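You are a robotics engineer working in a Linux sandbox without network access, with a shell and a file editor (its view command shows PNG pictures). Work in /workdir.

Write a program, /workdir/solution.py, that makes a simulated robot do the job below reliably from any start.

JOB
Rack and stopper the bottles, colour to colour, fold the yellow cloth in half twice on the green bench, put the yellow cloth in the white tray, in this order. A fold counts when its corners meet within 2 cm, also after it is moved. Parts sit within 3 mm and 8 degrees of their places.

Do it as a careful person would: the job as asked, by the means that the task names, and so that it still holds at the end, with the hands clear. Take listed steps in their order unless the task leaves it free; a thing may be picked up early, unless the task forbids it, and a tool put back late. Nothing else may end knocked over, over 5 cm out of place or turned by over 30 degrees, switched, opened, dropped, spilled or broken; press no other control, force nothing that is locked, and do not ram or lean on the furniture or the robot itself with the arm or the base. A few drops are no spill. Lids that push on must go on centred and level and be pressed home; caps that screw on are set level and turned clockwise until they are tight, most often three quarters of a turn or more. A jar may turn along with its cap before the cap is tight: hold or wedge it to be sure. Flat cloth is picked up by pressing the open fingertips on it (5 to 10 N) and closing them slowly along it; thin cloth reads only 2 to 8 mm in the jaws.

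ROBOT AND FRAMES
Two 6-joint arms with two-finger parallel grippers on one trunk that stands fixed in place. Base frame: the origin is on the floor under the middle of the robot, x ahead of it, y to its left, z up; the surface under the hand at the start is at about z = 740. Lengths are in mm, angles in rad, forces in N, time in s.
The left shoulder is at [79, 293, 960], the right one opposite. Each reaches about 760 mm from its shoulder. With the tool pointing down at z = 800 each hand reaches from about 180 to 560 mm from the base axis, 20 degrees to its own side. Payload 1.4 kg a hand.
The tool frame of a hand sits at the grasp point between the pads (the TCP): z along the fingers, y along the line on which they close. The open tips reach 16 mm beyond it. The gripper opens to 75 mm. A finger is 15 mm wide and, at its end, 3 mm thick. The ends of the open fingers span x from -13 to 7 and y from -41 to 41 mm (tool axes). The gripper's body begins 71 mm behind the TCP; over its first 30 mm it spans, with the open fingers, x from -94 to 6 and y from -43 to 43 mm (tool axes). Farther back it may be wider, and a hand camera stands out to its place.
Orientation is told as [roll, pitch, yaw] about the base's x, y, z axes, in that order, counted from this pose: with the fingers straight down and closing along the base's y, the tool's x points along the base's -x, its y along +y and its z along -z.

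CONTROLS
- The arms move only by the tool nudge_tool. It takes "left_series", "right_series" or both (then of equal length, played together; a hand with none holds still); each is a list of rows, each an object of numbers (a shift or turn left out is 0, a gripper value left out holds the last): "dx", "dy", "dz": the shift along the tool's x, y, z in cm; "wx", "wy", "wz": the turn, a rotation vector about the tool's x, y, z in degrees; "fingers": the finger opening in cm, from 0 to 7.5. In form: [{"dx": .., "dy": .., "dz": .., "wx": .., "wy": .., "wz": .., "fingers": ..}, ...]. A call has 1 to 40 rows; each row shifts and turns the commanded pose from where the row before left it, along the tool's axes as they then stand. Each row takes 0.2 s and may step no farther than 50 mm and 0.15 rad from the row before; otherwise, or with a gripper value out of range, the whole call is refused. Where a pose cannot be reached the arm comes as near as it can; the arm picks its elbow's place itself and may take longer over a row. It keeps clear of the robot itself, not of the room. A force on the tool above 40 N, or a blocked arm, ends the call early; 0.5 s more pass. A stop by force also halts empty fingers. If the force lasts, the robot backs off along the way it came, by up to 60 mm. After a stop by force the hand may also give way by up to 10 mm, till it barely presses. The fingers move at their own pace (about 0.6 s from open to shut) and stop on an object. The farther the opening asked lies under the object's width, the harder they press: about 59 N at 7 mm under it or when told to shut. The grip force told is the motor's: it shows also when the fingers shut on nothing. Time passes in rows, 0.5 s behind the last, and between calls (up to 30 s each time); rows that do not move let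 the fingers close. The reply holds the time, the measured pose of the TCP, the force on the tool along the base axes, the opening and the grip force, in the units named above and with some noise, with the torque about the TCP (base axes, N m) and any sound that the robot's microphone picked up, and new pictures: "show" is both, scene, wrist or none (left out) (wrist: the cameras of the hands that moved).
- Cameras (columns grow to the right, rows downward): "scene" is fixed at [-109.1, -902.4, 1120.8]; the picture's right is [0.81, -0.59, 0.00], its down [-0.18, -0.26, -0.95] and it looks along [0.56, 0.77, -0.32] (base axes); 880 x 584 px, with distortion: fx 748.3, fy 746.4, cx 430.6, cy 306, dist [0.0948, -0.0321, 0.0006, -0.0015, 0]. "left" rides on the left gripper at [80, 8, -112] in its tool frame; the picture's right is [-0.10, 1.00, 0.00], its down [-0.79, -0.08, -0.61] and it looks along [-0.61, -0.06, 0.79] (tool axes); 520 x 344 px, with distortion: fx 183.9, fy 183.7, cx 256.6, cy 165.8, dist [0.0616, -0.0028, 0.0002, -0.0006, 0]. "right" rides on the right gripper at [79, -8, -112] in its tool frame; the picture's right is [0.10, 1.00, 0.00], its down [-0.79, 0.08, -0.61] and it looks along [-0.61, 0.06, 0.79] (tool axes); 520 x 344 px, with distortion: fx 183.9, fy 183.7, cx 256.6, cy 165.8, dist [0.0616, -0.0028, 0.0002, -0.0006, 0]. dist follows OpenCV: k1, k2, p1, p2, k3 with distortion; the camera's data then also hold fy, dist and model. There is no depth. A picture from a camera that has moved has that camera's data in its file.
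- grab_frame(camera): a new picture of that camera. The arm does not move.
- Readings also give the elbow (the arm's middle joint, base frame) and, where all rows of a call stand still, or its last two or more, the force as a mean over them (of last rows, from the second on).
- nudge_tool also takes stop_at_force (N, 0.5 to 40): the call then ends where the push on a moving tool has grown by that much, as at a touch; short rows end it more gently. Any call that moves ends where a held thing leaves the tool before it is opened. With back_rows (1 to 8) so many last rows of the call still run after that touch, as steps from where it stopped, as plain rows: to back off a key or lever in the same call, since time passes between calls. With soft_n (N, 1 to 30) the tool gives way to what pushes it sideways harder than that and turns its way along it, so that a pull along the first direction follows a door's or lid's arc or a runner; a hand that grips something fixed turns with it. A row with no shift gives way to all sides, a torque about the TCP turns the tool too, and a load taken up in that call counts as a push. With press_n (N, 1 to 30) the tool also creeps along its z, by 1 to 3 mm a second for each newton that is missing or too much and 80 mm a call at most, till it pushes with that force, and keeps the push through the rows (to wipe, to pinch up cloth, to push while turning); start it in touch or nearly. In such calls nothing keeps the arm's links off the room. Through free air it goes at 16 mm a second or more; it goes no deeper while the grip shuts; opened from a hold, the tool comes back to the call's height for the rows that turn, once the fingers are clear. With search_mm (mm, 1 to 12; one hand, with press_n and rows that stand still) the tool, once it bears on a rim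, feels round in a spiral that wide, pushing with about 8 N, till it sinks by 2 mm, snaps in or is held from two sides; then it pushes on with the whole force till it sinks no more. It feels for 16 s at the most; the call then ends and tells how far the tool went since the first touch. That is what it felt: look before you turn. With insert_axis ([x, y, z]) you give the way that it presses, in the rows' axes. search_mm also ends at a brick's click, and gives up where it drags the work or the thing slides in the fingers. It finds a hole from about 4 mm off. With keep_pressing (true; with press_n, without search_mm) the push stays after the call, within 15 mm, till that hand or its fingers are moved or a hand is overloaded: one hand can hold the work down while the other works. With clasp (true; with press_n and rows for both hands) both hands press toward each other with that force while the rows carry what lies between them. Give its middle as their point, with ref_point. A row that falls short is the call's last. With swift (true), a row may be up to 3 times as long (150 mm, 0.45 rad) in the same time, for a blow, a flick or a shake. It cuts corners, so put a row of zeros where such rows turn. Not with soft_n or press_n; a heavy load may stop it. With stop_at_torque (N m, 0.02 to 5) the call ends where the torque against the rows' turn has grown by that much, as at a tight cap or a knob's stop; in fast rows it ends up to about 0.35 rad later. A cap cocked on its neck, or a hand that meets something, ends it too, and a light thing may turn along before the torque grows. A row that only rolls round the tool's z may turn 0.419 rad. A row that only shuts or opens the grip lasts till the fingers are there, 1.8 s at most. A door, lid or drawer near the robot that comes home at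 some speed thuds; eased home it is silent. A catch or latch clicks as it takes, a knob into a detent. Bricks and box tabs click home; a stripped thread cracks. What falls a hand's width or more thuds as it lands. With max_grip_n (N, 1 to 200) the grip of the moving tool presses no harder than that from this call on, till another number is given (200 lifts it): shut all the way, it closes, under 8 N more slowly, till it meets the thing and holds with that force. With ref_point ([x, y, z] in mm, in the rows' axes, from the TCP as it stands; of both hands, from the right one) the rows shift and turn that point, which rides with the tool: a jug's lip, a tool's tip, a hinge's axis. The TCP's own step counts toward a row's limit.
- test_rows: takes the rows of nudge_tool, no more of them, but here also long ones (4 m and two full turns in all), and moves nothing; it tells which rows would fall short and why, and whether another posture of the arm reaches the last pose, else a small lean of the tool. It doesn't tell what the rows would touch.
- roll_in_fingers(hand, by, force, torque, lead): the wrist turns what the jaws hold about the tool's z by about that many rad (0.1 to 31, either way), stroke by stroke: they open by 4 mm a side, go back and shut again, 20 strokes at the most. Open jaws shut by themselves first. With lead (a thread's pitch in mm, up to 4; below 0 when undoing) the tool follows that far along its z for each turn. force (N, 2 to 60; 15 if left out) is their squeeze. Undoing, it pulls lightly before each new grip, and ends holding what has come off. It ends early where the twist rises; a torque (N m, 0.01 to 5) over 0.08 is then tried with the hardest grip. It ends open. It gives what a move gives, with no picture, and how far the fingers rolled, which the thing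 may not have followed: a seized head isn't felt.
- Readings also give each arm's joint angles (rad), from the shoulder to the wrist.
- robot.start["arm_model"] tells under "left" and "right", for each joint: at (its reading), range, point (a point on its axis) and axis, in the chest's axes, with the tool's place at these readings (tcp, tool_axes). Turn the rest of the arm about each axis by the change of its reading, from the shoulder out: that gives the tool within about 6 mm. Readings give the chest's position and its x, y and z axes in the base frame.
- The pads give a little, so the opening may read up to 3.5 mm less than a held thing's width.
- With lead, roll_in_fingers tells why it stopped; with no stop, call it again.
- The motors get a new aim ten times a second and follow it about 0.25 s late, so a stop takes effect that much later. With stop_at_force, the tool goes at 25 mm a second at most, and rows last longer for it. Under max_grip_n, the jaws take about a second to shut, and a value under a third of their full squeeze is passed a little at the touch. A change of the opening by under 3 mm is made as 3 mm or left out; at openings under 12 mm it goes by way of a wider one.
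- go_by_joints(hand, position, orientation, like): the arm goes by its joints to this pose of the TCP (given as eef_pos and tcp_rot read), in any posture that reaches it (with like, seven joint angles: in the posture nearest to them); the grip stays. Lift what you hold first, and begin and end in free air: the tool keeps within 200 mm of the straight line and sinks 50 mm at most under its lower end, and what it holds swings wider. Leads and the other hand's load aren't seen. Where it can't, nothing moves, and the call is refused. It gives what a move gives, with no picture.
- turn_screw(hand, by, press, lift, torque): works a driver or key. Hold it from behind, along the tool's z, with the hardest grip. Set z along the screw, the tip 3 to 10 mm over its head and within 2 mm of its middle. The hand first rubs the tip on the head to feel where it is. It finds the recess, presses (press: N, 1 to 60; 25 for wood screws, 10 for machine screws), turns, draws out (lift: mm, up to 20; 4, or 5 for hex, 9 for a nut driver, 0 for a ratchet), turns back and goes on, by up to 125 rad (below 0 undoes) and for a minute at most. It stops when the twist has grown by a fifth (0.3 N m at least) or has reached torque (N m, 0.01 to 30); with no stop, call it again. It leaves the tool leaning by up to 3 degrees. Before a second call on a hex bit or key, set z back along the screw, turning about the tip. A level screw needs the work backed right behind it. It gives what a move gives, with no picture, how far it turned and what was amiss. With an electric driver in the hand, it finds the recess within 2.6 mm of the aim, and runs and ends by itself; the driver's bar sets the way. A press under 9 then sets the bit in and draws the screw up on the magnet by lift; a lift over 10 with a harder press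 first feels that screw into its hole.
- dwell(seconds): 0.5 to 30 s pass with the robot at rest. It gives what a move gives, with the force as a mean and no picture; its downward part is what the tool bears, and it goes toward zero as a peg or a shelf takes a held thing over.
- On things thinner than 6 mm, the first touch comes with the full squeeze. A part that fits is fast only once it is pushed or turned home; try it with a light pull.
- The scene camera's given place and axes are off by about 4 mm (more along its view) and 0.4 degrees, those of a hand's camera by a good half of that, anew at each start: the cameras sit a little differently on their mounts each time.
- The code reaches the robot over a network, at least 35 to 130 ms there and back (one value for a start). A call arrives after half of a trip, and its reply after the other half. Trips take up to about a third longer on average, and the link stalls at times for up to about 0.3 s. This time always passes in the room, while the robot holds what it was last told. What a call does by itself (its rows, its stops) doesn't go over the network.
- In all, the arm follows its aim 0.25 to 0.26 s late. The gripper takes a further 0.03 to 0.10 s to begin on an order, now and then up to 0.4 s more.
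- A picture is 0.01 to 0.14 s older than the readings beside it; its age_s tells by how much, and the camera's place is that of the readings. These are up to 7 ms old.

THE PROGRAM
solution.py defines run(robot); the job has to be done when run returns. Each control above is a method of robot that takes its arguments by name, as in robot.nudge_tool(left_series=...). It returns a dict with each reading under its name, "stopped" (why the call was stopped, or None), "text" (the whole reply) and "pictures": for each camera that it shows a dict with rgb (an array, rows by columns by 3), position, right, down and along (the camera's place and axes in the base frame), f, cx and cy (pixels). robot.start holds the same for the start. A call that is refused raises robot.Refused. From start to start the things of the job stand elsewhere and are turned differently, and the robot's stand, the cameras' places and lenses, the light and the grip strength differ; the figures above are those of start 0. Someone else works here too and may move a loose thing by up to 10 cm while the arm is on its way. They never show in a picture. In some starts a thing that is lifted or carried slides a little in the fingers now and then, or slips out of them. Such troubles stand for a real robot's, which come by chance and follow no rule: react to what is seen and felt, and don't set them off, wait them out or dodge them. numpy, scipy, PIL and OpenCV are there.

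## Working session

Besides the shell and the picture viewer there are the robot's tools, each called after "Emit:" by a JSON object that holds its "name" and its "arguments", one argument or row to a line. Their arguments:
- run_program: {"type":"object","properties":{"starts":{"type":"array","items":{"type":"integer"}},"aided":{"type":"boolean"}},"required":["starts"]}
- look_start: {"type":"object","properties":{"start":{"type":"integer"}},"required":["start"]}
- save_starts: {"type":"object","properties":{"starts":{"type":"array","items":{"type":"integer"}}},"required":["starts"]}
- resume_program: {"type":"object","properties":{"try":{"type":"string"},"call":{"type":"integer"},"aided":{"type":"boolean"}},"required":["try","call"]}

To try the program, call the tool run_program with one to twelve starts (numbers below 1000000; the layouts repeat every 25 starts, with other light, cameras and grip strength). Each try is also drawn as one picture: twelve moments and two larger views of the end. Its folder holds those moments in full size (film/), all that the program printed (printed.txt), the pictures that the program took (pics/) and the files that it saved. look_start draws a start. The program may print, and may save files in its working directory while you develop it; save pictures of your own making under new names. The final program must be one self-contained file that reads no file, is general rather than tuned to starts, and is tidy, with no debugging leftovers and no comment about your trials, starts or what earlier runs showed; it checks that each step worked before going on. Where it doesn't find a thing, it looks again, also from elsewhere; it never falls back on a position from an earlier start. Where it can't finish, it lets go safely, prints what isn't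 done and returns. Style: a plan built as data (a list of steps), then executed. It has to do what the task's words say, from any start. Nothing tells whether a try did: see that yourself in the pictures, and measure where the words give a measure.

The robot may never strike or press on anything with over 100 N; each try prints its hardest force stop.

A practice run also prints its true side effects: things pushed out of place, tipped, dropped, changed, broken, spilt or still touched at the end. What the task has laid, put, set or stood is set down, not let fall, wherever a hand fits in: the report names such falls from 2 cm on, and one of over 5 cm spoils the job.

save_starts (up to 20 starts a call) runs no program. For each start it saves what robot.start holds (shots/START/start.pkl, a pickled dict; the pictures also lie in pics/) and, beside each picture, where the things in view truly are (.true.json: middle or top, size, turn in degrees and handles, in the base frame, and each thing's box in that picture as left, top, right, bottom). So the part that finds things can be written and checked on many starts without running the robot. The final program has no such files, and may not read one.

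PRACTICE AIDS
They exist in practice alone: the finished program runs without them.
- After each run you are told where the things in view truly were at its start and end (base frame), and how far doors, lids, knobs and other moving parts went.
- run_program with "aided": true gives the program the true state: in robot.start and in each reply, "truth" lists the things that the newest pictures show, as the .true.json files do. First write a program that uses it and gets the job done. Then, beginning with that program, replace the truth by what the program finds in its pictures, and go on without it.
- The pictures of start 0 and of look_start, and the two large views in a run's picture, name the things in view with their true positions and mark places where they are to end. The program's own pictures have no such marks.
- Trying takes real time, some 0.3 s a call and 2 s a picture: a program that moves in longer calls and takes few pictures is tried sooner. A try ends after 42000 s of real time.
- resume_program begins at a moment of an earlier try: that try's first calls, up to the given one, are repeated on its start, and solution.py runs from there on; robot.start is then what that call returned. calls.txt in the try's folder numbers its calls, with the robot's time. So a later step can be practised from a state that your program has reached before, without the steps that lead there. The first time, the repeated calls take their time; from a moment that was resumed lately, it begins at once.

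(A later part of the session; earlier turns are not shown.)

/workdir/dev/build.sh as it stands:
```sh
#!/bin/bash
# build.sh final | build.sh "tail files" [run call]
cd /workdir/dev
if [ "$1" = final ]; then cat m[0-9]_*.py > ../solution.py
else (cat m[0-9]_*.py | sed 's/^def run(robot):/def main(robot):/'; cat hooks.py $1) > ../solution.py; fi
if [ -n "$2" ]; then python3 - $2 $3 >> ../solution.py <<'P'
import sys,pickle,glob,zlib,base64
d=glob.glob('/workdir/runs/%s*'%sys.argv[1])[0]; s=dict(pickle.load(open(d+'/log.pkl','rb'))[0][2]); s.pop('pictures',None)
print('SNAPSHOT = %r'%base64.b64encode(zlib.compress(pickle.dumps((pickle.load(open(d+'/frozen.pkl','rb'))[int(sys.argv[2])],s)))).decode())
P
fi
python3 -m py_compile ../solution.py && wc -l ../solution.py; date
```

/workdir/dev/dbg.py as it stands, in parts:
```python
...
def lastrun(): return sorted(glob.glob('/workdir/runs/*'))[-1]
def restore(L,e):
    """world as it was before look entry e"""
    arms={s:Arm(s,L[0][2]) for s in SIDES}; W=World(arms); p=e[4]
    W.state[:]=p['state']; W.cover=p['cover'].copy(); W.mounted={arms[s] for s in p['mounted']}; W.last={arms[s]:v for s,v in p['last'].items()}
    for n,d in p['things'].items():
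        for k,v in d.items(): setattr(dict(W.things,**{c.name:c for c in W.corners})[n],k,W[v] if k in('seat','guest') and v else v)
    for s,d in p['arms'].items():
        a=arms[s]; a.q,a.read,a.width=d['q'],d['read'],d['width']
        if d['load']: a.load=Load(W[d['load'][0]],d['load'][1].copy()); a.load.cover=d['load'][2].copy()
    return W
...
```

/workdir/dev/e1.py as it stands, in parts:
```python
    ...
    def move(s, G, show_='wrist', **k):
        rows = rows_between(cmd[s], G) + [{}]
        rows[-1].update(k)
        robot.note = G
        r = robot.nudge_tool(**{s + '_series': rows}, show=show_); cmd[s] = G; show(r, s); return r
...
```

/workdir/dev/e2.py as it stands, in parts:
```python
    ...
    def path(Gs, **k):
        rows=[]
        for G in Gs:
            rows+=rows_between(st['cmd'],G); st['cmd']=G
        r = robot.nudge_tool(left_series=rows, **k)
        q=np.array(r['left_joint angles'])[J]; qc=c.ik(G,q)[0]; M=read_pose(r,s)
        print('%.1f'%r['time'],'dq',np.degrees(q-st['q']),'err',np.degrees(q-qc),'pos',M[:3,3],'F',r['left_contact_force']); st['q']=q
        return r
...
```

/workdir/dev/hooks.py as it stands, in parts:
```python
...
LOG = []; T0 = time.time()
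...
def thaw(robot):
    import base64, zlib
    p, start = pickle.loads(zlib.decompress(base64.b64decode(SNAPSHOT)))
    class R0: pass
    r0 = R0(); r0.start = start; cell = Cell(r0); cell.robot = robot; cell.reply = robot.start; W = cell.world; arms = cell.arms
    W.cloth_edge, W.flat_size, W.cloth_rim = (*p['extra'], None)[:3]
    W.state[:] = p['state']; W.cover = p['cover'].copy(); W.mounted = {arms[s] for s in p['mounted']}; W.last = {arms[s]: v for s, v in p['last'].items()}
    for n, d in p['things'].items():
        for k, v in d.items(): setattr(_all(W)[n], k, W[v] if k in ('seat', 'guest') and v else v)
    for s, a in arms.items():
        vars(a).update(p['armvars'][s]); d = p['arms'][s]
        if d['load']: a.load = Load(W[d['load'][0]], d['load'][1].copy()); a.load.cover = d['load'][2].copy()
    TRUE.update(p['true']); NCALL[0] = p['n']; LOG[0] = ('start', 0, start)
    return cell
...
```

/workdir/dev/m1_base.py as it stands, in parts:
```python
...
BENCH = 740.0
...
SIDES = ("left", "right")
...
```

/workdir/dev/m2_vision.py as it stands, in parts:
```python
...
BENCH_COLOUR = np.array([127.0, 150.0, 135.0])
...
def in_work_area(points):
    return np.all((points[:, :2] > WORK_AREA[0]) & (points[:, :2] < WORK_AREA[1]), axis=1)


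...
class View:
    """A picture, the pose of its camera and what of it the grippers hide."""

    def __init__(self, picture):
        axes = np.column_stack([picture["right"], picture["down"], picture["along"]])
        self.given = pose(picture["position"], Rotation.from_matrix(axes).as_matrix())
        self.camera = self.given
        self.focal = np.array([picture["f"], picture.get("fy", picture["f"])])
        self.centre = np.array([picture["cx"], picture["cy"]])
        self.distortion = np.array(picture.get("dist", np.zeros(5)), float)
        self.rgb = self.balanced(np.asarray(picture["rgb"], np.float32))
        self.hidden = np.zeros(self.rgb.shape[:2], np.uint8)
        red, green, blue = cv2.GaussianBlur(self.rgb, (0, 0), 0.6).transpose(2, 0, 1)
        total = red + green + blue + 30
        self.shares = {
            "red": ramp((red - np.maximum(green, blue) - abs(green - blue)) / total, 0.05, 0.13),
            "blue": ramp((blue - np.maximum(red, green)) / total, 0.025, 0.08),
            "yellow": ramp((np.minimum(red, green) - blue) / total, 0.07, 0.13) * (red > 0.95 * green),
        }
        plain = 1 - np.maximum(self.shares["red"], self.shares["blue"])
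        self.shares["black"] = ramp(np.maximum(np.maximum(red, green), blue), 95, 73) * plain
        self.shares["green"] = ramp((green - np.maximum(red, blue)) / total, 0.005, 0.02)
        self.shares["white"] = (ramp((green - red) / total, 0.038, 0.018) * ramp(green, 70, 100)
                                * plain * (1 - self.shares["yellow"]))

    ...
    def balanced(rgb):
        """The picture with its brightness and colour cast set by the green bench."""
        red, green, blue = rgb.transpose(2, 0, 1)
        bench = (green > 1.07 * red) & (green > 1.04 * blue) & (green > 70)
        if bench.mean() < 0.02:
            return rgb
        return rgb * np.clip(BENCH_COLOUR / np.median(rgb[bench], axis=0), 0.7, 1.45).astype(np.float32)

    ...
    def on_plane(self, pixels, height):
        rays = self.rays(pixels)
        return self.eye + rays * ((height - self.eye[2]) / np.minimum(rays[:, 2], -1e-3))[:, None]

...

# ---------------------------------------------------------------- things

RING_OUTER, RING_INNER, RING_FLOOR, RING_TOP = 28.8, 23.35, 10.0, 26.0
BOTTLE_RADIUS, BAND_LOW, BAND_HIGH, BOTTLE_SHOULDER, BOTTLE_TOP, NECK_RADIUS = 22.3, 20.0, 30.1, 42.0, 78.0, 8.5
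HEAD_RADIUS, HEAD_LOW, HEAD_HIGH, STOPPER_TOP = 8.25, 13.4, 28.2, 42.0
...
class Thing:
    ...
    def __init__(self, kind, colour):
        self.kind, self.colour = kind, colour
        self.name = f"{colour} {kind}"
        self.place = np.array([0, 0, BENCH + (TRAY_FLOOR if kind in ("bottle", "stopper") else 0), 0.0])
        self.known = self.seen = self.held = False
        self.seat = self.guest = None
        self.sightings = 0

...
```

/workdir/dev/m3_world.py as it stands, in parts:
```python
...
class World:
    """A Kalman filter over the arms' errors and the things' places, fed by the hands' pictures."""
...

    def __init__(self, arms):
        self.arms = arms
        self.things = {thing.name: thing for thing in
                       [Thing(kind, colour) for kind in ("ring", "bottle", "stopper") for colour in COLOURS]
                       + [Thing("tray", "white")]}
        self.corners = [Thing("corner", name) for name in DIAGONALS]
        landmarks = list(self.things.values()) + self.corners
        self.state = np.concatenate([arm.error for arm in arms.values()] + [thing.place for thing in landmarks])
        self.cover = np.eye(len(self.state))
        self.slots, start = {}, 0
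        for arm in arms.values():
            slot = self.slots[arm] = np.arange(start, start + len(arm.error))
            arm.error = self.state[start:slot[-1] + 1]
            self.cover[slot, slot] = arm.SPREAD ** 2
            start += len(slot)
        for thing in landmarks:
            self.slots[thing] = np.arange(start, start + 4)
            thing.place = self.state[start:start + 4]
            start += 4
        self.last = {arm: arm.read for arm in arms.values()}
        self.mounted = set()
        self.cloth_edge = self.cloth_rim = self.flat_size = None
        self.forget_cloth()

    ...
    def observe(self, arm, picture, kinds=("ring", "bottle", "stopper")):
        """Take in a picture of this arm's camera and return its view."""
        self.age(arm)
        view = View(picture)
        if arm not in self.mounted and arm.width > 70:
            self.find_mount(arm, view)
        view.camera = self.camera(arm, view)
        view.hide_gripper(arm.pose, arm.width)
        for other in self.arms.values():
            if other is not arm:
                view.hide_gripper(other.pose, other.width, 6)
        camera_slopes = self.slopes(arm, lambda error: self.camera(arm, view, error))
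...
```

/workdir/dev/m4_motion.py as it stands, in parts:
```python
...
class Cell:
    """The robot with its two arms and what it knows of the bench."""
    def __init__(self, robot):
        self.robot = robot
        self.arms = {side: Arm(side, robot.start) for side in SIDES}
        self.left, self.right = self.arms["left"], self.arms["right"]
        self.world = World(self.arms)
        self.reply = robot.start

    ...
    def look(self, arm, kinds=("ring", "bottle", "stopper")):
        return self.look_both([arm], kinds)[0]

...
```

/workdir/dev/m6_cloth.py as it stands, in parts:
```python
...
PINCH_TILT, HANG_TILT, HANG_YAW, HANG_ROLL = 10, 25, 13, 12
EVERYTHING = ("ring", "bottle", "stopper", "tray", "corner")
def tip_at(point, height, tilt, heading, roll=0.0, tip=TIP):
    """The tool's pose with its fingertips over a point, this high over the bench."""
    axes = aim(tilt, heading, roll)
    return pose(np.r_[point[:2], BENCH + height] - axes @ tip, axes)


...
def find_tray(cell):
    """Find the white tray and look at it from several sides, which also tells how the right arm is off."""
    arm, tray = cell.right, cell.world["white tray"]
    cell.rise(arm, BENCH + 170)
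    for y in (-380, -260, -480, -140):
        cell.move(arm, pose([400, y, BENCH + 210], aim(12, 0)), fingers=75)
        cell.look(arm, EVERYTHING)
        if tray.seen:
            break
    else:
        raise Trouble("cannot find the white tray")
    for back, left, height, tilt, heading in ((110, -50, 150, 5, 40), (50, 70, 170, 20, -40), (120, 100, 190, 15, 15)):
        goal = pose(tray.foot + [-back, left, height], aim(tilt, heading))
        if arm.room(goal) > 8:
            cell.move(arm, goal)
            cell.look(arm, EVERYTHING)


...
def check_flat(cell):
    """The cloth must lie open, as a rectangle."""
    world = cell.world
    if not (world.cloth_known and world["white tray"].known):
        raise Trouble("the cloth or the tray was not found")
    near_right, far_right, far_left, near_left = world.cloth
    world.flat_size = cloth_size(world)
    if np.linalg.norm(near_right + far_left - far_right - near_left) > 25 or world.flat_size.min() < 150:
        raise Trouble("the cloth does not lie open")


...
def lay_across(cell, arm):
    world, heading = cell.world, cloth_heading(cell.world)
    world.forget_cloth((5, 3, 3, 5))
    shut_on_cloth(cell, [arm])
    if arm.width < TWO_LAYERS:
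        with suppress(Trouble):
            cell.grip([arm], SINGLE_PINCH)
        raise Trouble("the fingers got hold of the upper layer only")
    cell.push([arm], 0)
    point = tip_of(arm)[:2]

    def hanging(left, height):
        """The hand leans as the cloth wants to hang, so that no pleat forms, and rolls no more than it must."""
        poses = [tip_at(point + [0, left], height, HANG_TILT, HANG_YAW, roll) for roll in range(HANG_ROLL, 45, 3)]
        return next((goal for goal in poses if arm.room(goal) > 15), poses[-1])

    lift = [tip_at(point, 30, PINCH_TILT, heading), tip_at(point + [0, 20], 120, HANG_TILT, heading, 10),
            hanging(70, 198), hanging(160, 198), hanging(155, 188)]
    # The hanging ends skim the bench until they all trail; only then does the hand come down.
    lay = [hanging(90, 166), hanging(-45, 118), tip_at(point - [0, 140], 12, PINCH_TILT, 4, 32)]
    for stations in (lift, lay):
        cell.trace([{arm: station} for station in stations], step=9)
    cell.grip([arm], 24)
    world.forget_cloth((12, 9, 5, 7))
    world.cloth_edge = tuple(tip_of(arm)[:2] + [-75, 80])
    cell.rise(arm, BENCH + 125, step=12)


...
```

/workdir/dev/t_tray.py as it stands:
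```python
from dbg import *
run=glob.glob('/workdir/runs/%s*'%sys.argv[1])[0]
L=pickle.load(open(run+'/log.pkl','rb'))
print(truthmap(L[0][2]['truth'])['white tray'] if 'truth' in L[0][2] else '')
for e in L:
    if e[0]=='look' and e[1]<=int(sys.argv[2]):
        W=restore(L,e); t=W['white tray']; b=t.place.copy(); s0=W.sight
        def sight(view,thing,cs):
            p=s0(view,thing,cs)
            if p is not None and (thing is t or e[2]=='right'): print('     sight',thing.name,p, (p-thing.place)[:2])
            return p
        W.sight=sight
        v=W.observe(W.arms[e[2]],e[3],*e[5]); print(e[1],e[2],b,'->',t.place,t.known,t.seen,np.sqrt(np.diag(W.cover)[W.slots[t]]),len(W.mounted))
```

```bash
cd /workdir/dev; cp m6_cloth.py old/m6_121.py; cp m2_vision.py old/m2_121.py; cp m3_world.py old/m3_121.py; python3 - <<'E'
def sub(f,a,b):
    s=open(f).read(); assert s.count(a)==1,(f,a,s.count(a)); open(f,'w').write(s.replace(a,b))
sub('m2_vision.py','def __init__(self, picture):\n        axes','def __init__(self, picture, gains=1.0):\n        axes')
sub('m2_vision.py','self.balanced(np.asarray(picture["rgb"], np.float32))','self.balanced((np.asarray(picture["rgb"]) * gains).astype(np.float32))')
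sub('m2_vision.py','bench = (green > 1.07 * red) & (green > 1.04 * blue) & (green > 70)','bench = (green > 1.09 * red) & (green > 1.03 * blue) & (green > 70)')
sub('m2_vision.py','''

# ---------------------------------------------------------------- things
''','''

def colour_gains(picture):
    """The gains that give the bench, the greenest wide thing in the work area, its usual colour."""
    rgb = cv2.GaussianBlur(np.asarray(picture["rgb"], np.float32), (0, 0), 1.5)
    rows, columns = np.nonzero(rgb[..., 1] > 60)
    colours = rgb[rows, columns][in_work_area(View(picture).on_plane(np.c_[columns, rows], BENCH))]
    greenness = colours[:, 1] / np.maximum(colours[:, 0], 1.06 * colours[:, 2])
    return BENCH_COLOUR / np.median(colours[greenness > np.percentile(greenness, 90) - 0.06], axis=0)


# ---------------------------------------------------------------- things
''')
sub('m3_world.py','def __init__(self, arms):\n        self.arms = arms','def __init__(self, arms, pictures):\n        self.arms = arms\n        self.gains = {arm: colour_gains(pictures[side]) for side, arm in arms.items()}')
sub('m3_world.py','view = View(picture)','view = View(picture, self.gains[arm])')
sub('m4_motion.py','World(self.arms)','World(self.arms, robot.start["pictures"])')
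sub('hooks.py','r0 = R0(); r0.start = start; cell = Cell(r0);','g = start.pop("gains"); start["pictures"] = g; f = colour_gains; globals()["colour_gains"] = lambda p: np.array(p)\n    r0 = R0(); r0.start = start; cell = Cell(r0); globals()["colour_gains"] = f;')
sub('hooks.py',"LOG[0] = ('start', 0, start)","start['gains'] = start.pop('pictures'); LOG[0] = ('start', 0, start)")
sub('build.sh',"s.pop('pictures',None)","p=s.pop('pictures',None)\nif p:\n    from dbg import colour_gains; s['gains']={k:colour_gains(p[k]).tolist() for k in ('left','right')}\ns.setdefault('gains',dict(left=[1,1,1],right=[1,1,1]))")
sub('dbg.py',"W=World(arms); p=e[4]","W=make_world(arms,L[0][2]); p=e[4]")
sub('dbg.py',"def restore(L,e):","""def make_world(arms,s):
    global colour_gains
    if 'pictures' in s: return World(arms,s['pictures'])
    f=colour_gains; colour_gains=np.array; W=World(arms,s.get('gains',dict(left=[1,1,1],right=[1,1,1]))); colour_gains=f; return W
def restore(L,e):""")
E
cat > t_wb3.py <<'E'
from dbg import *
seen={}; out=[]
for d in sorted(glob.glob('/workdir/runs/*'))[::-1]:
    s=int(d.split('start')[1])
    if s in seen or not os.path.exists(d+'/log.pkl'): continue
    try: L=pickle.load(open(d+'/log.pkl','rb'))
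    except Exception: continue
    if 'pictures' not in L[0][2]: continue
    seen[s]=1
    for side in SIDES:
        g=colour_gains(L[0][2]['pictures'][side])
        for e in L:
            if e[0]=='look' and e[2]==side:
                rgb=e[3]['rgb']*g; r,gr,b=rgb.transpose(2,0,1); m=(gr>1.09*r)&(gr>1.03*b)&(gr>70)
                k=BENCH_COLOUR/np.median(rgb[m],0) if m.any() else np.ones(3)
                out.append((s,e[1],m.mean(),k[1],k[0]/k[1],k[2]/k[1]))
A=np.array(out); print(len(seen),len(A))
for k in range(2,6): print(np.percentile(A[:,k],[0,1,5,50,95,99,100]))
print(A[(abs(A[:,4]-1)>.03)|(abs(A[:,5]-1)>.04)|(A[:,2]<.02)][:30])
E
time python3 t_wb3.py; python3 t_tray.py 121_start111 15
```

```text
62 2091
[0.14 0.16 0.18 0.29 0.44 0.51 0.53]
[0.74 0.85 0.91 1.05 1.2  1.27 1.36]
[0.97 0.99 0.99 1.01 1.03 1.04 1.08]
[0.97 0.99 0.99 1.01 1.03 1.03 1.04]
[[109.    25.     0.26   1.04   1.03   1.02]
 [106.     3.     0.25   0.89   1.05   0.97]
 [106.     5.     0.24   0.93   1.06   0.99]
 [106.     7.     0.2    0.87   1.05   0.97]
 [106.    10.     0.23   0.95   1.03   0.98]
 [106.    12.     0.29   1.05   1.04   0.98]
 [106.    25.     0.27   1.04   1.05   0.98]
 [106.    27.     0.29   1.03   1.06   0.99]
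 [106.    29.     0.3    1.11   1.06   0.99]
 [106.    33.     0.3    1.11   1.06   0.99]
 [106.    59.     0.36   0.95   1.05   0.98]
 [104.    25.     0.24   1.22   1.04   1.02]
 [104.    27.     0.27   1.2    1.03   1.02]
 [104.    29.     0.28   1.21   1.04   1.02]
 [104.    33.     0.28   1.24   1.03   1.02]
 [103.    25.     0.29   1.11   1.04   1.04]
 [103.    27.     0.29   1.15   1.03   1.03]
 [103.    31.     0.29   1.14   1.03   1.02]
 [100.     5.     0.27   0.94   1.03   1.  ]
 [100.    27.     0.29   1.14   1.04   1.01]
 [100.    31.     0.26   1.34   1.04   1.02]
 [ 86.    25.     0.26   1.09   1.04   1.03]
 [ 86.    27.     0.28   1.13   1.03   1.02]
 [ 86.    29.     0.28   0.96   1.04   1.02]
 [ 86.    33.     0.27   1.     1.04   1.02]
 [ 86.    27.     0.28   1.25   1.03   1.03]
 [ 86.    29.     0.29   1.17   1.03   1.04]
 [ 85.    27.     0.3    1.16   1.04   1.02]
 [ 85.    29.     0.33   1.12   1.04   1.03]
 [ 85.    33.     0.33   1.02   1.04   1.03]]
[ 510. -390.]
3 left [  0.   0. 740.   0.] -> [  0.   0. 740.   0.] False False [1. 1. 1. 1.] 1
5 left [  0.   0. 740.   0.] -> [  0.   0. 740.   0.] False False [1.01 1.01 1.   1.  ] 1
7 left [  0.   0. 740.   0.] -> [  0.   0. 740.   0.] False False [1.01 1.01 1.   1.  ] 1
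     sight white tray [ 518.  -386.   740.    -0.1] [0. 0.]
10 left [  0.   0. 740.   0.] -> [ 507.93 -394.3   740.     -0.  ] True True [18.87  7.15  0.3   0.03] 1
     sight white tray [ 507.85 -394.25  740.     -0.  ] [0. 0.]
12 left [ 507.85 -394.25  740.     -0.  ] -> [ 508.53 -397.67  740.      0.  ] True True [18.6   6.19  0.3   0.03] 1
     sight red bottle [675.88 183.61 743.97   0.  ] [45.   18.75]
     sight white tray [ 519.83 -401.44  740.      0.  ] [11.25 -3.75]
15 right [ 508.58 -397.69  740.      0.  ] -> [ 507.57 -390.46  740.14    0.  ] True True [6.95 3.97 0.29 0.01] 2
real	0m15.159s
user	0m25.873s
sys	0m0.549s
```

```bash
cd /workdir/dev; python3 - <<'E'
def sub(f,a,b):
    s=open(f).read(); assert s.count(a)==1,(f,a,s.count(a)); open(f,'w').write(s.replace(a,b))
f='m6_cloth.py'
sub(f,'''        cell.look(arm, EVERYTHING)
        if tray.seen:
            break
''','''        tray.known = False
        cell.look(arm, ["corner"])
        cell.look(arm, ["tray"])
        if tray.seen:
            break
''')
sub(f,'''            cell.move(arm, goal)
            cell.look(arm, EVERYTHING)
''','''            cell.move(arm, goal)
            cell.look(arm, ["tray", "corner"])
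''')
sub(f,'''    if not (world.cloth_known and world["white tray"].known):''','''    if not (world.cloth_known and world["white tray"].sightings > 1):''')
sub(f,'''    def hanging(left, height):
        """The hand leans as the cloth wants to hang, so that no pleat forms, and rolls no more than it must."""
        poses = [tip_at(point + [0, left], height, HANG_TILT, HANG_YAW, roll) for roll in range(HANG_ROLL, 45, 3)]''','''    def hanging(left, height, yaw=-HANG_YAW):
        """The hand leans as the cloth wants to hang, so that no pleat forms, and rolls no more than it must."""
        poses = [tip_at(point + [0, left], height, HANG_TILT, yaw, roll) for roll in range(HANG_ROLL, 45, 3)]''')
sub(f,'''    # The hanging ends skim the bench until they all trail; only then does the hand come down.
    lay = [hanging(90, 166), hanging(-45, 118),''','''    # The hanging ends skim the bench, the stiff first crease last, until they all trail; then the hand comes down.
    lay = [hanging(70, 160), hanging(-45, 118, HANG_YAW),''')
E
grep -n "def aim" -A12 m1_base.py; cat c1.py; cat c.sh; cat m5_bottles.py
```

```text
63:def aim(tilt, heading, roll=0.0):
64-    """Tool axes with the fingers leaning toward a heading and, by roll, to its left; they close across it."""
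65-    return Rotation.from_euler("yxz", [-tilt, roll, heading], degrees=True).as_matrix() @ FINGERS_DOWN
66-
67-
68-def toward(heading):
69-    return np.array([np.cos(np.radians(heading)), np.sin(np.radians(heading))])
70-
71-
72-def circle(radius, height, angles):
73-    return np.c_[radius * np.cos(angles), radius * np.sin(angles), np.full(len(angles), height)]
74-
75-
def main(robot):
    cell = Cell(robot); find_parts(cell); go_on(cell, 7)
#!/bin/bash
# one line per start for cloth runs
python3 - "$@" <<'Q'
import sys,glob,re,numpy as np
for r in sys.argv[1:]:
  for d in sorted(glob.glob('/workdir/runs/%s*'%r), key=lambda d:int(d.split('start')[1])):
    t=open(d+'/printed.txt').read().replace('np.float64',''); o=[d.split('/')[-1].replace('_start','/')]
    m=re.search(r'RESULT (\{.*\})',t); o.append(m.group(1).replace("'",'').replace(' ','') if m else '')
    for m in list(re.finditer(r'RESULT half.*rel \[\[(-?\d+),(-?\d+),.*?\],\[(-?\d+),(-?\d+),.*?\],\[(-?\d+),(-?\d+)',t))[:1]:
        v=list(map(int,m.groups())); o.append('f1 R%d,%d L%d,%d'%(v[2]-v[0],v[3]-v[1],v[4],v[5]))
    for m in re.finditer(r'RESULT inset (.*)',t):
        v=np.array(eval(m[1])); o.append('in%.0f,%.0f'%(v[[0,3],0].mean(),v[[0,3],1].mean()))
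    for m in re.finditer(r'RESULT pinch 2 .*\]\] (\S+) (\d+) true (.*)',t):
        v=np.array(eval(m[3])); o.append('p %.0f,%.0f/%.0f,%.0f w%s'%(v[[0,3],0].mean(),(v[0,1]-v[3,1])/2,v[1:3,0].mean(),(v[1,1]-v[2,1])/2,m[1]))
    o+=['s%s'%m[1] for m in re.finditer(r'RESULT scoop (\S+)',t)]
    w=re.findall(r'RESULT way .* (\S+)\n',t)
    if w: o[-1]+='>'+w[-1]
    for k in ('quarter','end'):
        for m in list(re.finditer(r'RESULT %s(.*)rel (\S+) FAR (\d+)'%k,t))[:1]:
            o.append('%s %s'%(k[0].upper(),m[3])+' '+re.sub(r',-?\d+\]',']',m[2])[1:-1]+(' h%.0f'%float(re.search(r'\] (\S+) at',m[1])[1]) if k=='quarter' else ''))
    o+= [l[9:100] for l in t.split('\n') if re.search('^Trying|Error|^Not done|FAILED|MOVED',l)][:2]
    print(' | '.join(o))
Q


# ---------------------------------------------------------------- bottles and stoppers

CAMERA_PLACE, CAMERA_RADIUS = np.array([80.0, 0.0, -112.0]), 24.0
PAD = np.array([0.0, 0.0, 9.0])
SEATS = {"bottle": "ring", "stopper": "bottle"}


class Handling(NamedTuple):
    """How a kind of part is held, carried and seated; heights are those over its foot, or of its foot."""
    grasp_height: float
    width: float
    squeeze: float
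    carry_height: float
    depth: float
    pushes: tuple


HANDLING = {"bottle": Handling(29.0, 2 * BOTTLE_RADIUS, 30, BENCH + 64, RING_TOP - RING_FLOOR, (5,)),
            "stopper": Handling(25.0, 2 * HEAD_RADIUS, 55, BENCH + 112, HEAD_LOW, (20, 28))}


def survey(cell, wanted):
    """Look over the bench from one place after another until the wanted things are found."""
    arm = cell.left
    stations = [(400, 260), (460, 200), (460, 340), (390, 400), (390, 120), (470, 130), (330, 200), (430, 30)]
    cell.rise(arm, BENCH + 170)
    for thing in wanted:
        thing.sightings = 0
    for _ in range(2):
        for x, y in stations:
            cell.move(arm, pose([x, y, BENCH + 185], aim(22, arm.heading_to([x, y]))), fingers=None if arm.load else 75)
            cell.look(arm)
            if all(thing.sightings >= 2 for thing in wanted):
                return
        missing = [thing for thing in wanted if not thing.sightings]
        if not missing:
            return
        for thing in missing:
            thing.known = False
    raise Trouble("cannot find the " + ", ".join(thing.name for thing in missing))


def parts(world):
    return [thing for thing in world.things.values() if thing.kind != "tray"]


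def find_parts(cell):
    cell.park(cell.left, cell.right)
    survey(cell, parts(cell.world))


def clearance(world, tool, width, spared):
    """How far the camera, its stalk and the fingers stay from the standing things."""
    balls = [(CAMERA_PLACE, CAMERA_RADIUS), ((45, 0, -112), 12), ((10, 0, -100), 12)]
    for side in (-1, 1):
        balls += [((0, side * (width / 2 + 2), 10), 6), ((-8, side * (width / 2 + 4), -12), 12),
                  ((-8, side * (width / 2 + 10), -42), 15), ((-35, side * (width / 2 + 5), -45), 15)]
    centres, radii = apply(tool, [ball[0] for ball in balls]), np.array([ball[1] for ball in balls])
    least = 100.0
    for thing in world.things.values():
        if thing.known and not thing.held and thing not in spared:
            for radius, top in thing.SOLIDS[thing.kind]:
                across = np.linalg.norm((centres - thing.foot)[:, :2], axis=1) - radius
                above = centres[:, 2] - thing.foot[2] - top
                least = min(least, np.min(np.hypot(np.maximum(across, 0), np.maximum(above, 0)) - radii))
    return least


def best_hold(cell, arm, thing, opening):
    """Tool axes to take a standing thing: in reach, clear of the rest, and steep."""
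    spot, choices = thing.foot + UP * HANDLING[thing.kind].grasp_height, []
    for swing in (0, -15, 15, -30, 30, -45, 45, -60, 60):
        for tilt in range(5, 50, 5):
            axes = aim(tilt, arm.heading_to(spot) + swing)
            tool = pose(spot - axes @ PAD, axes)
            free = clearance(cell.world, tool, opening, [thing, thing.seat])
            choices.append((tilt + 0.2 * abs(swing) + 3 * max(0, 14 - free), tool))
    for _, tool in sorted(choices, key=lambda choice: choice[0]):
        if min(arm.room(tool), arm.room(shifted(tool, UP * 75))) > 12:
            return tool[:3, :3]
    raise Trouble(f"the {thing.name} is out of reach")


def home_in(cell, arm, goal_for, point, tolerance, landings=10):
    """Land on a goal and look, aiming off by the last miss each time; yields whenever the point is close."""
    aimed, misses = shifted(goal_for(), UP * 2), 0
    for landing in range(landings):
        posture = arm.joints_for(aimed)[0]
        cell.land(arm, aimed)
        cell.look(arm)
        miss = apply(goal_for(), point) - apply(arm.pose, point)
        offset = apply(arm.truly(posture), point) + (0.6 if landing else 0.8) * miss - apply(goal_for(), point)
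        if np.linalg.norm(miss * [1, 1, 0.4]) < tolerance * (1 + 0.12 * misses):
            misses = 0
            yield
        else:
            misses += 1
        aimed = shifted(goal_for(), offset)


def fits(arm, thing):
    """Whether the fingers' opening is that of a good hold on the thing."""
    return -4 < arm.width - HANDLING[thing.kind].width < 0.8


def take(cell, thing):
    """Take a standing bottle or stopper between the pads."""
    arm, handling = cell.left, HANDLING[thing.kind]
    opening, hover = handling.width + 22, max(BENCH + 140, thing.foot[2] + 90)

    def grasp(rise=0.0):
        return pose(thing.foot + UP * (handling.grasp_height + rise) - axes @ PAD, axes)

    for _ in range(5):
        axes, aimed = best_hold(cell, arm, thing, opening), thing.foot
        cell.rise(arm, hover)
        back = unit(axes[:, 0] * [1, 1, 0]) * 25
        cell.move(arm, shifted(grasp(), back + UP * (hover - grasp()[2, 3])), fingers=opening)
        cell.look(arm)
        if not thing.seen:
            survey(cell, [thing])
        elif np.linalg.norm(thing.foot - aimed) < 8:
            aimed = thing.foot
            cell.move(arm, grasp(55 if thing.kind == "bottle" else 35), step=20)
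            cell.look(arm)
            if thing.seen and np.linalg.norm(thing.foot - aimed) < 4:
                break
    else:
        raise Trouble(f"cannot get over the {thing.name}")

    def goal():
        if np.linalg.norm(thing.foot - aimed) > 9:
            raise Trouble(f"the {thing.name} has moved")
        return grasp()

    for _ in home_in(cell, arm, goal, PAD, 1.7):
        if thing.seen:
            break
    else:
        raise Trouble(f"cannot set the fingers round the {thing.name}")
    cell.grip([arm], 0, rows=5, max_grip_n=handling.squeeze)
    if not fits(arm, thing):
        raise Trouble(f"the fingers read {arm.width:.0f} mm on the {thing.name}")
    frame = inverse(arm.pose) @ thing.frame
    frame[1, 3] -= apply(frame, UP * handling.grasp_height)[1]
    arm.load, thing.held = Load(thing, frame), True
    cell.look(arm)


def upright_at(arm, foot, heading):
    """The tool's pose that puts the held thing upright with its foot here."""
    if not fits(arm, arm.load.thing):
        raise Trouble(f"the {arm.load.thing.name} slipped")
    axis = arm.load.frame[:3, 2]
    axes = aim(np.degrees(np.arctan2(-axis[0], -axis[2])), heading)
    axes = turn(np.cross(axes @ axis, UP)) @ axes
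    return pose(foot - axes @ arm.load.frame[:3, 3], axes)


def held_foot(arm):
    return apply(arm.pose, arm.load.frame[:3, 3])


def mouth_of(seat):
    return seat.foot + UP * (RING_TOP if seat.kind == "ring" else BOTTLE_TOP)


def carry_to(cell, seat):
    """Lift the held thing and bring it over its seat, wherever that has got to."""
    arm = cell.left
    height = HANDLING[arm.load.thing.kind].carry_height
    cell.move(arm, shifted(arm.pose, UP * 16), step=6)
    cell.rise(arm, arm.pose[2, 3] + height - held_foot(arm)[2], step=20)
    for _ in range(4):
        aimed = np.r_[seat.foot[:2], height]
        over = upright_at(arm, aimed, arm.heading_to(aimed))
        side = np.clip((held_foot(arm) - aimed) * [1, 0, 0], -55, 55)
        cell.move(arm, shifted(over, side), over, step=22)
        cell.look(arm)
        if not (seat.seen or seat.seat and seat.seat.seen):
            survey(cell, [seat])
        elif np.linalg.norm((seat.foot - aimed)[:2]) < 10:
            return
    raise Trouble(f"cannot get over the {seat.name}")


def lower_into(cell, seat):
    """Line the held thing up by sight and lower it; where it meets the rim, feel farther or nearer."""
    arm, load = cell.left, cell.left.load
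    heading, offsets = arm.heading_to(seat.foot), [0, 0, 1.5, -1.5, 0, 3, -3, 4.5, -4.5]

    def goal():
        return upright_at(arm, mouth_of(seat) + np.r_[offsets[0] * toward(heading), 3], heading)

    def sunk():
        return mouth_of(seat)[2] - held_foot(arm)[2]

    for _ in home_in(cell, arm, goal, load.frame[:3, 3], 0.9, 26):
        cell.move(arm, shifted(arm.pose, UP * (sunk() - 11)), step=3, free=False)
        if load.thing.kind == "stopper":
            cell.push([arm], 11)
        cell.look(arm)
        if sunk() > 3 and fits(arm, load.thing):
            return
        # The camera tells distance poorly; the rim's height tells it better.
        sight = unit(apply(load.frame, UP * load.thing.LEVEL[load.thing.kind]) - CAMERA_PLACE)
        load.frame[:3, 3] += sight * np.clip(0.7 * sunk() / min(arm.pose[2, :3] @ sight, -0.4), -2.5, 2.5)
        cell.push([arm], 0)
        cell.move(arm, shifted(arm.pose, UP * 8), step=4)
        offsets.append(offsets.pop(0))
    raise Trouble(f"the {load.thing.name} does not go in")


def release(cell, foot, height_spread):
    """Open the fingers and draw them clear of the thing, which now stands here."""
    arm, thing = cell.left, cell.left.load.thing
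    if arm.push:
        cell.push([arm], 0)
    cell.steady(arm)
    cell.grip([arm], HANDLING[thing.kind].width + 16, rows=3)
    arm.load, thing.held = None, False
    cell.world.put(thing, foot, 1.0, height_spread)
    cell.move(arm, shifted(arm.pose, UP * 10), step=5)
    cell.look(arm)
    cell.rise(arm, BENCH + 150, step=20)


def press_home(cell, seat, extra=0):
    """Push the held thing to the bottom of its seat and let it go."""
    arm, thing = cell.left, cell.left.load.thing
    handling = HANDLING[thing.kind]
    home = mouth_of(seat) - UP * handling.depth
    if thing.kind == "bottle":
        cell.move(arm, shifted(arm.pose, UP * (home[2] - 3 - held_foot(arm)[2])), step=4, free=False)
    for force in handling.pushes:
        cell.push([arm], force + extra)
    short = max(held_foot(arm)[2] - home[2], 0)
    if thing.kind == "bottle" and short > 6:
        raise Trouble(f"the {thing.name} sticks in its ring")
    thing.seat, seat.guest = seat, thing
    release(cell, home + UP * (thing.kind == "stopper") * short, 2.0 if thing.kind == "stopper" else 0.3)


def standing_out(thing):
    """How far a seated thing stands over the bottom of its seat."""
    return thing.foot[2] - mouth_of(thing.seat)[2] + HANDLING[thing.kind].depth


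def fit(cell, name):
    """Put a bottle in the ring, or a stopper in the bottle, of its colour."""
    thing = cell.world[name]
    seat = cell.world[f"{thing.colour} {SEATS[thing.kind]}"]
    if not (thing.known and seat.known):
        survey(cell, [thing, seat])
    if thing.seat is None:
        take(cell, thing)
        carry_to(cell, seat)
        lower_into(cell, seat)
        press_home(cell, seat)
    if thing.kind == "stopper" and standing_out(thing) > 2.2:
        take(cell, thing)
        press_home(cell, seat, extra=3)


def check_fit(cell, name):
    """The thing must be seen standing in its seat."""
    arm, thing = cell.left, cell.world[name]
    if thing.seat is None:
        raise Trouble(f"the {thing.name} is not in its place yet")
    for back, aside in ((0, 0), (20, -25), (0, 25)):
        if not thing.seen:
            spot = np.r_[thing.foot[:2] + [-back, aside], BENCH + 160]
            cell.move(arm, pose(spot, aim(15, arm.heading_to(spot))), fingers=75)
            cell.look(arm)
    if not thing.seen or np.linalg.norm((thing.foot - thing.seat.foot)[:2]) > 6:
        cell.world.unseat(thing)
        raise Trouble(f"the {thing.name} is not in its place")
    if standing_out(thing) > 4:
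        raise Trouble(f"the {thing.name} is not pressed home")


def set_down(cell):
    """Stand the held thing on the bench in front of the rack."""
    arm, world = cell.left, cell.world
    height = max(held_foot(arm)[2], HANDLING[arm.load.thing.kind].carry_height)
    spot = np.r_[world["blue ring"].foot[:2] - [90, 0], BENCH]
    heading = arm.heading_to(spot)
    cell.rise(arm, arm.pose[2, 3] + height - held_foot(arm)[2], step=12)
    cell.move(arm, upright_at(arm, np.r_[spot[:2], height], heading), upright_at(arm, spot + UP * 12, heading), step=20)
    cell.move(arm, upright_at(arm, spot - UP * 4, heading), step=4, free=False)
    release(cell, np.r_[held_foot(arm)[:2], BENCH], 0.3)
```

```bash
cd /workdir/dev; ./build.sh c1.py
```

```text
1872 ../solution.py
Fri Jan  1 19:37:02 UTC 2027
```

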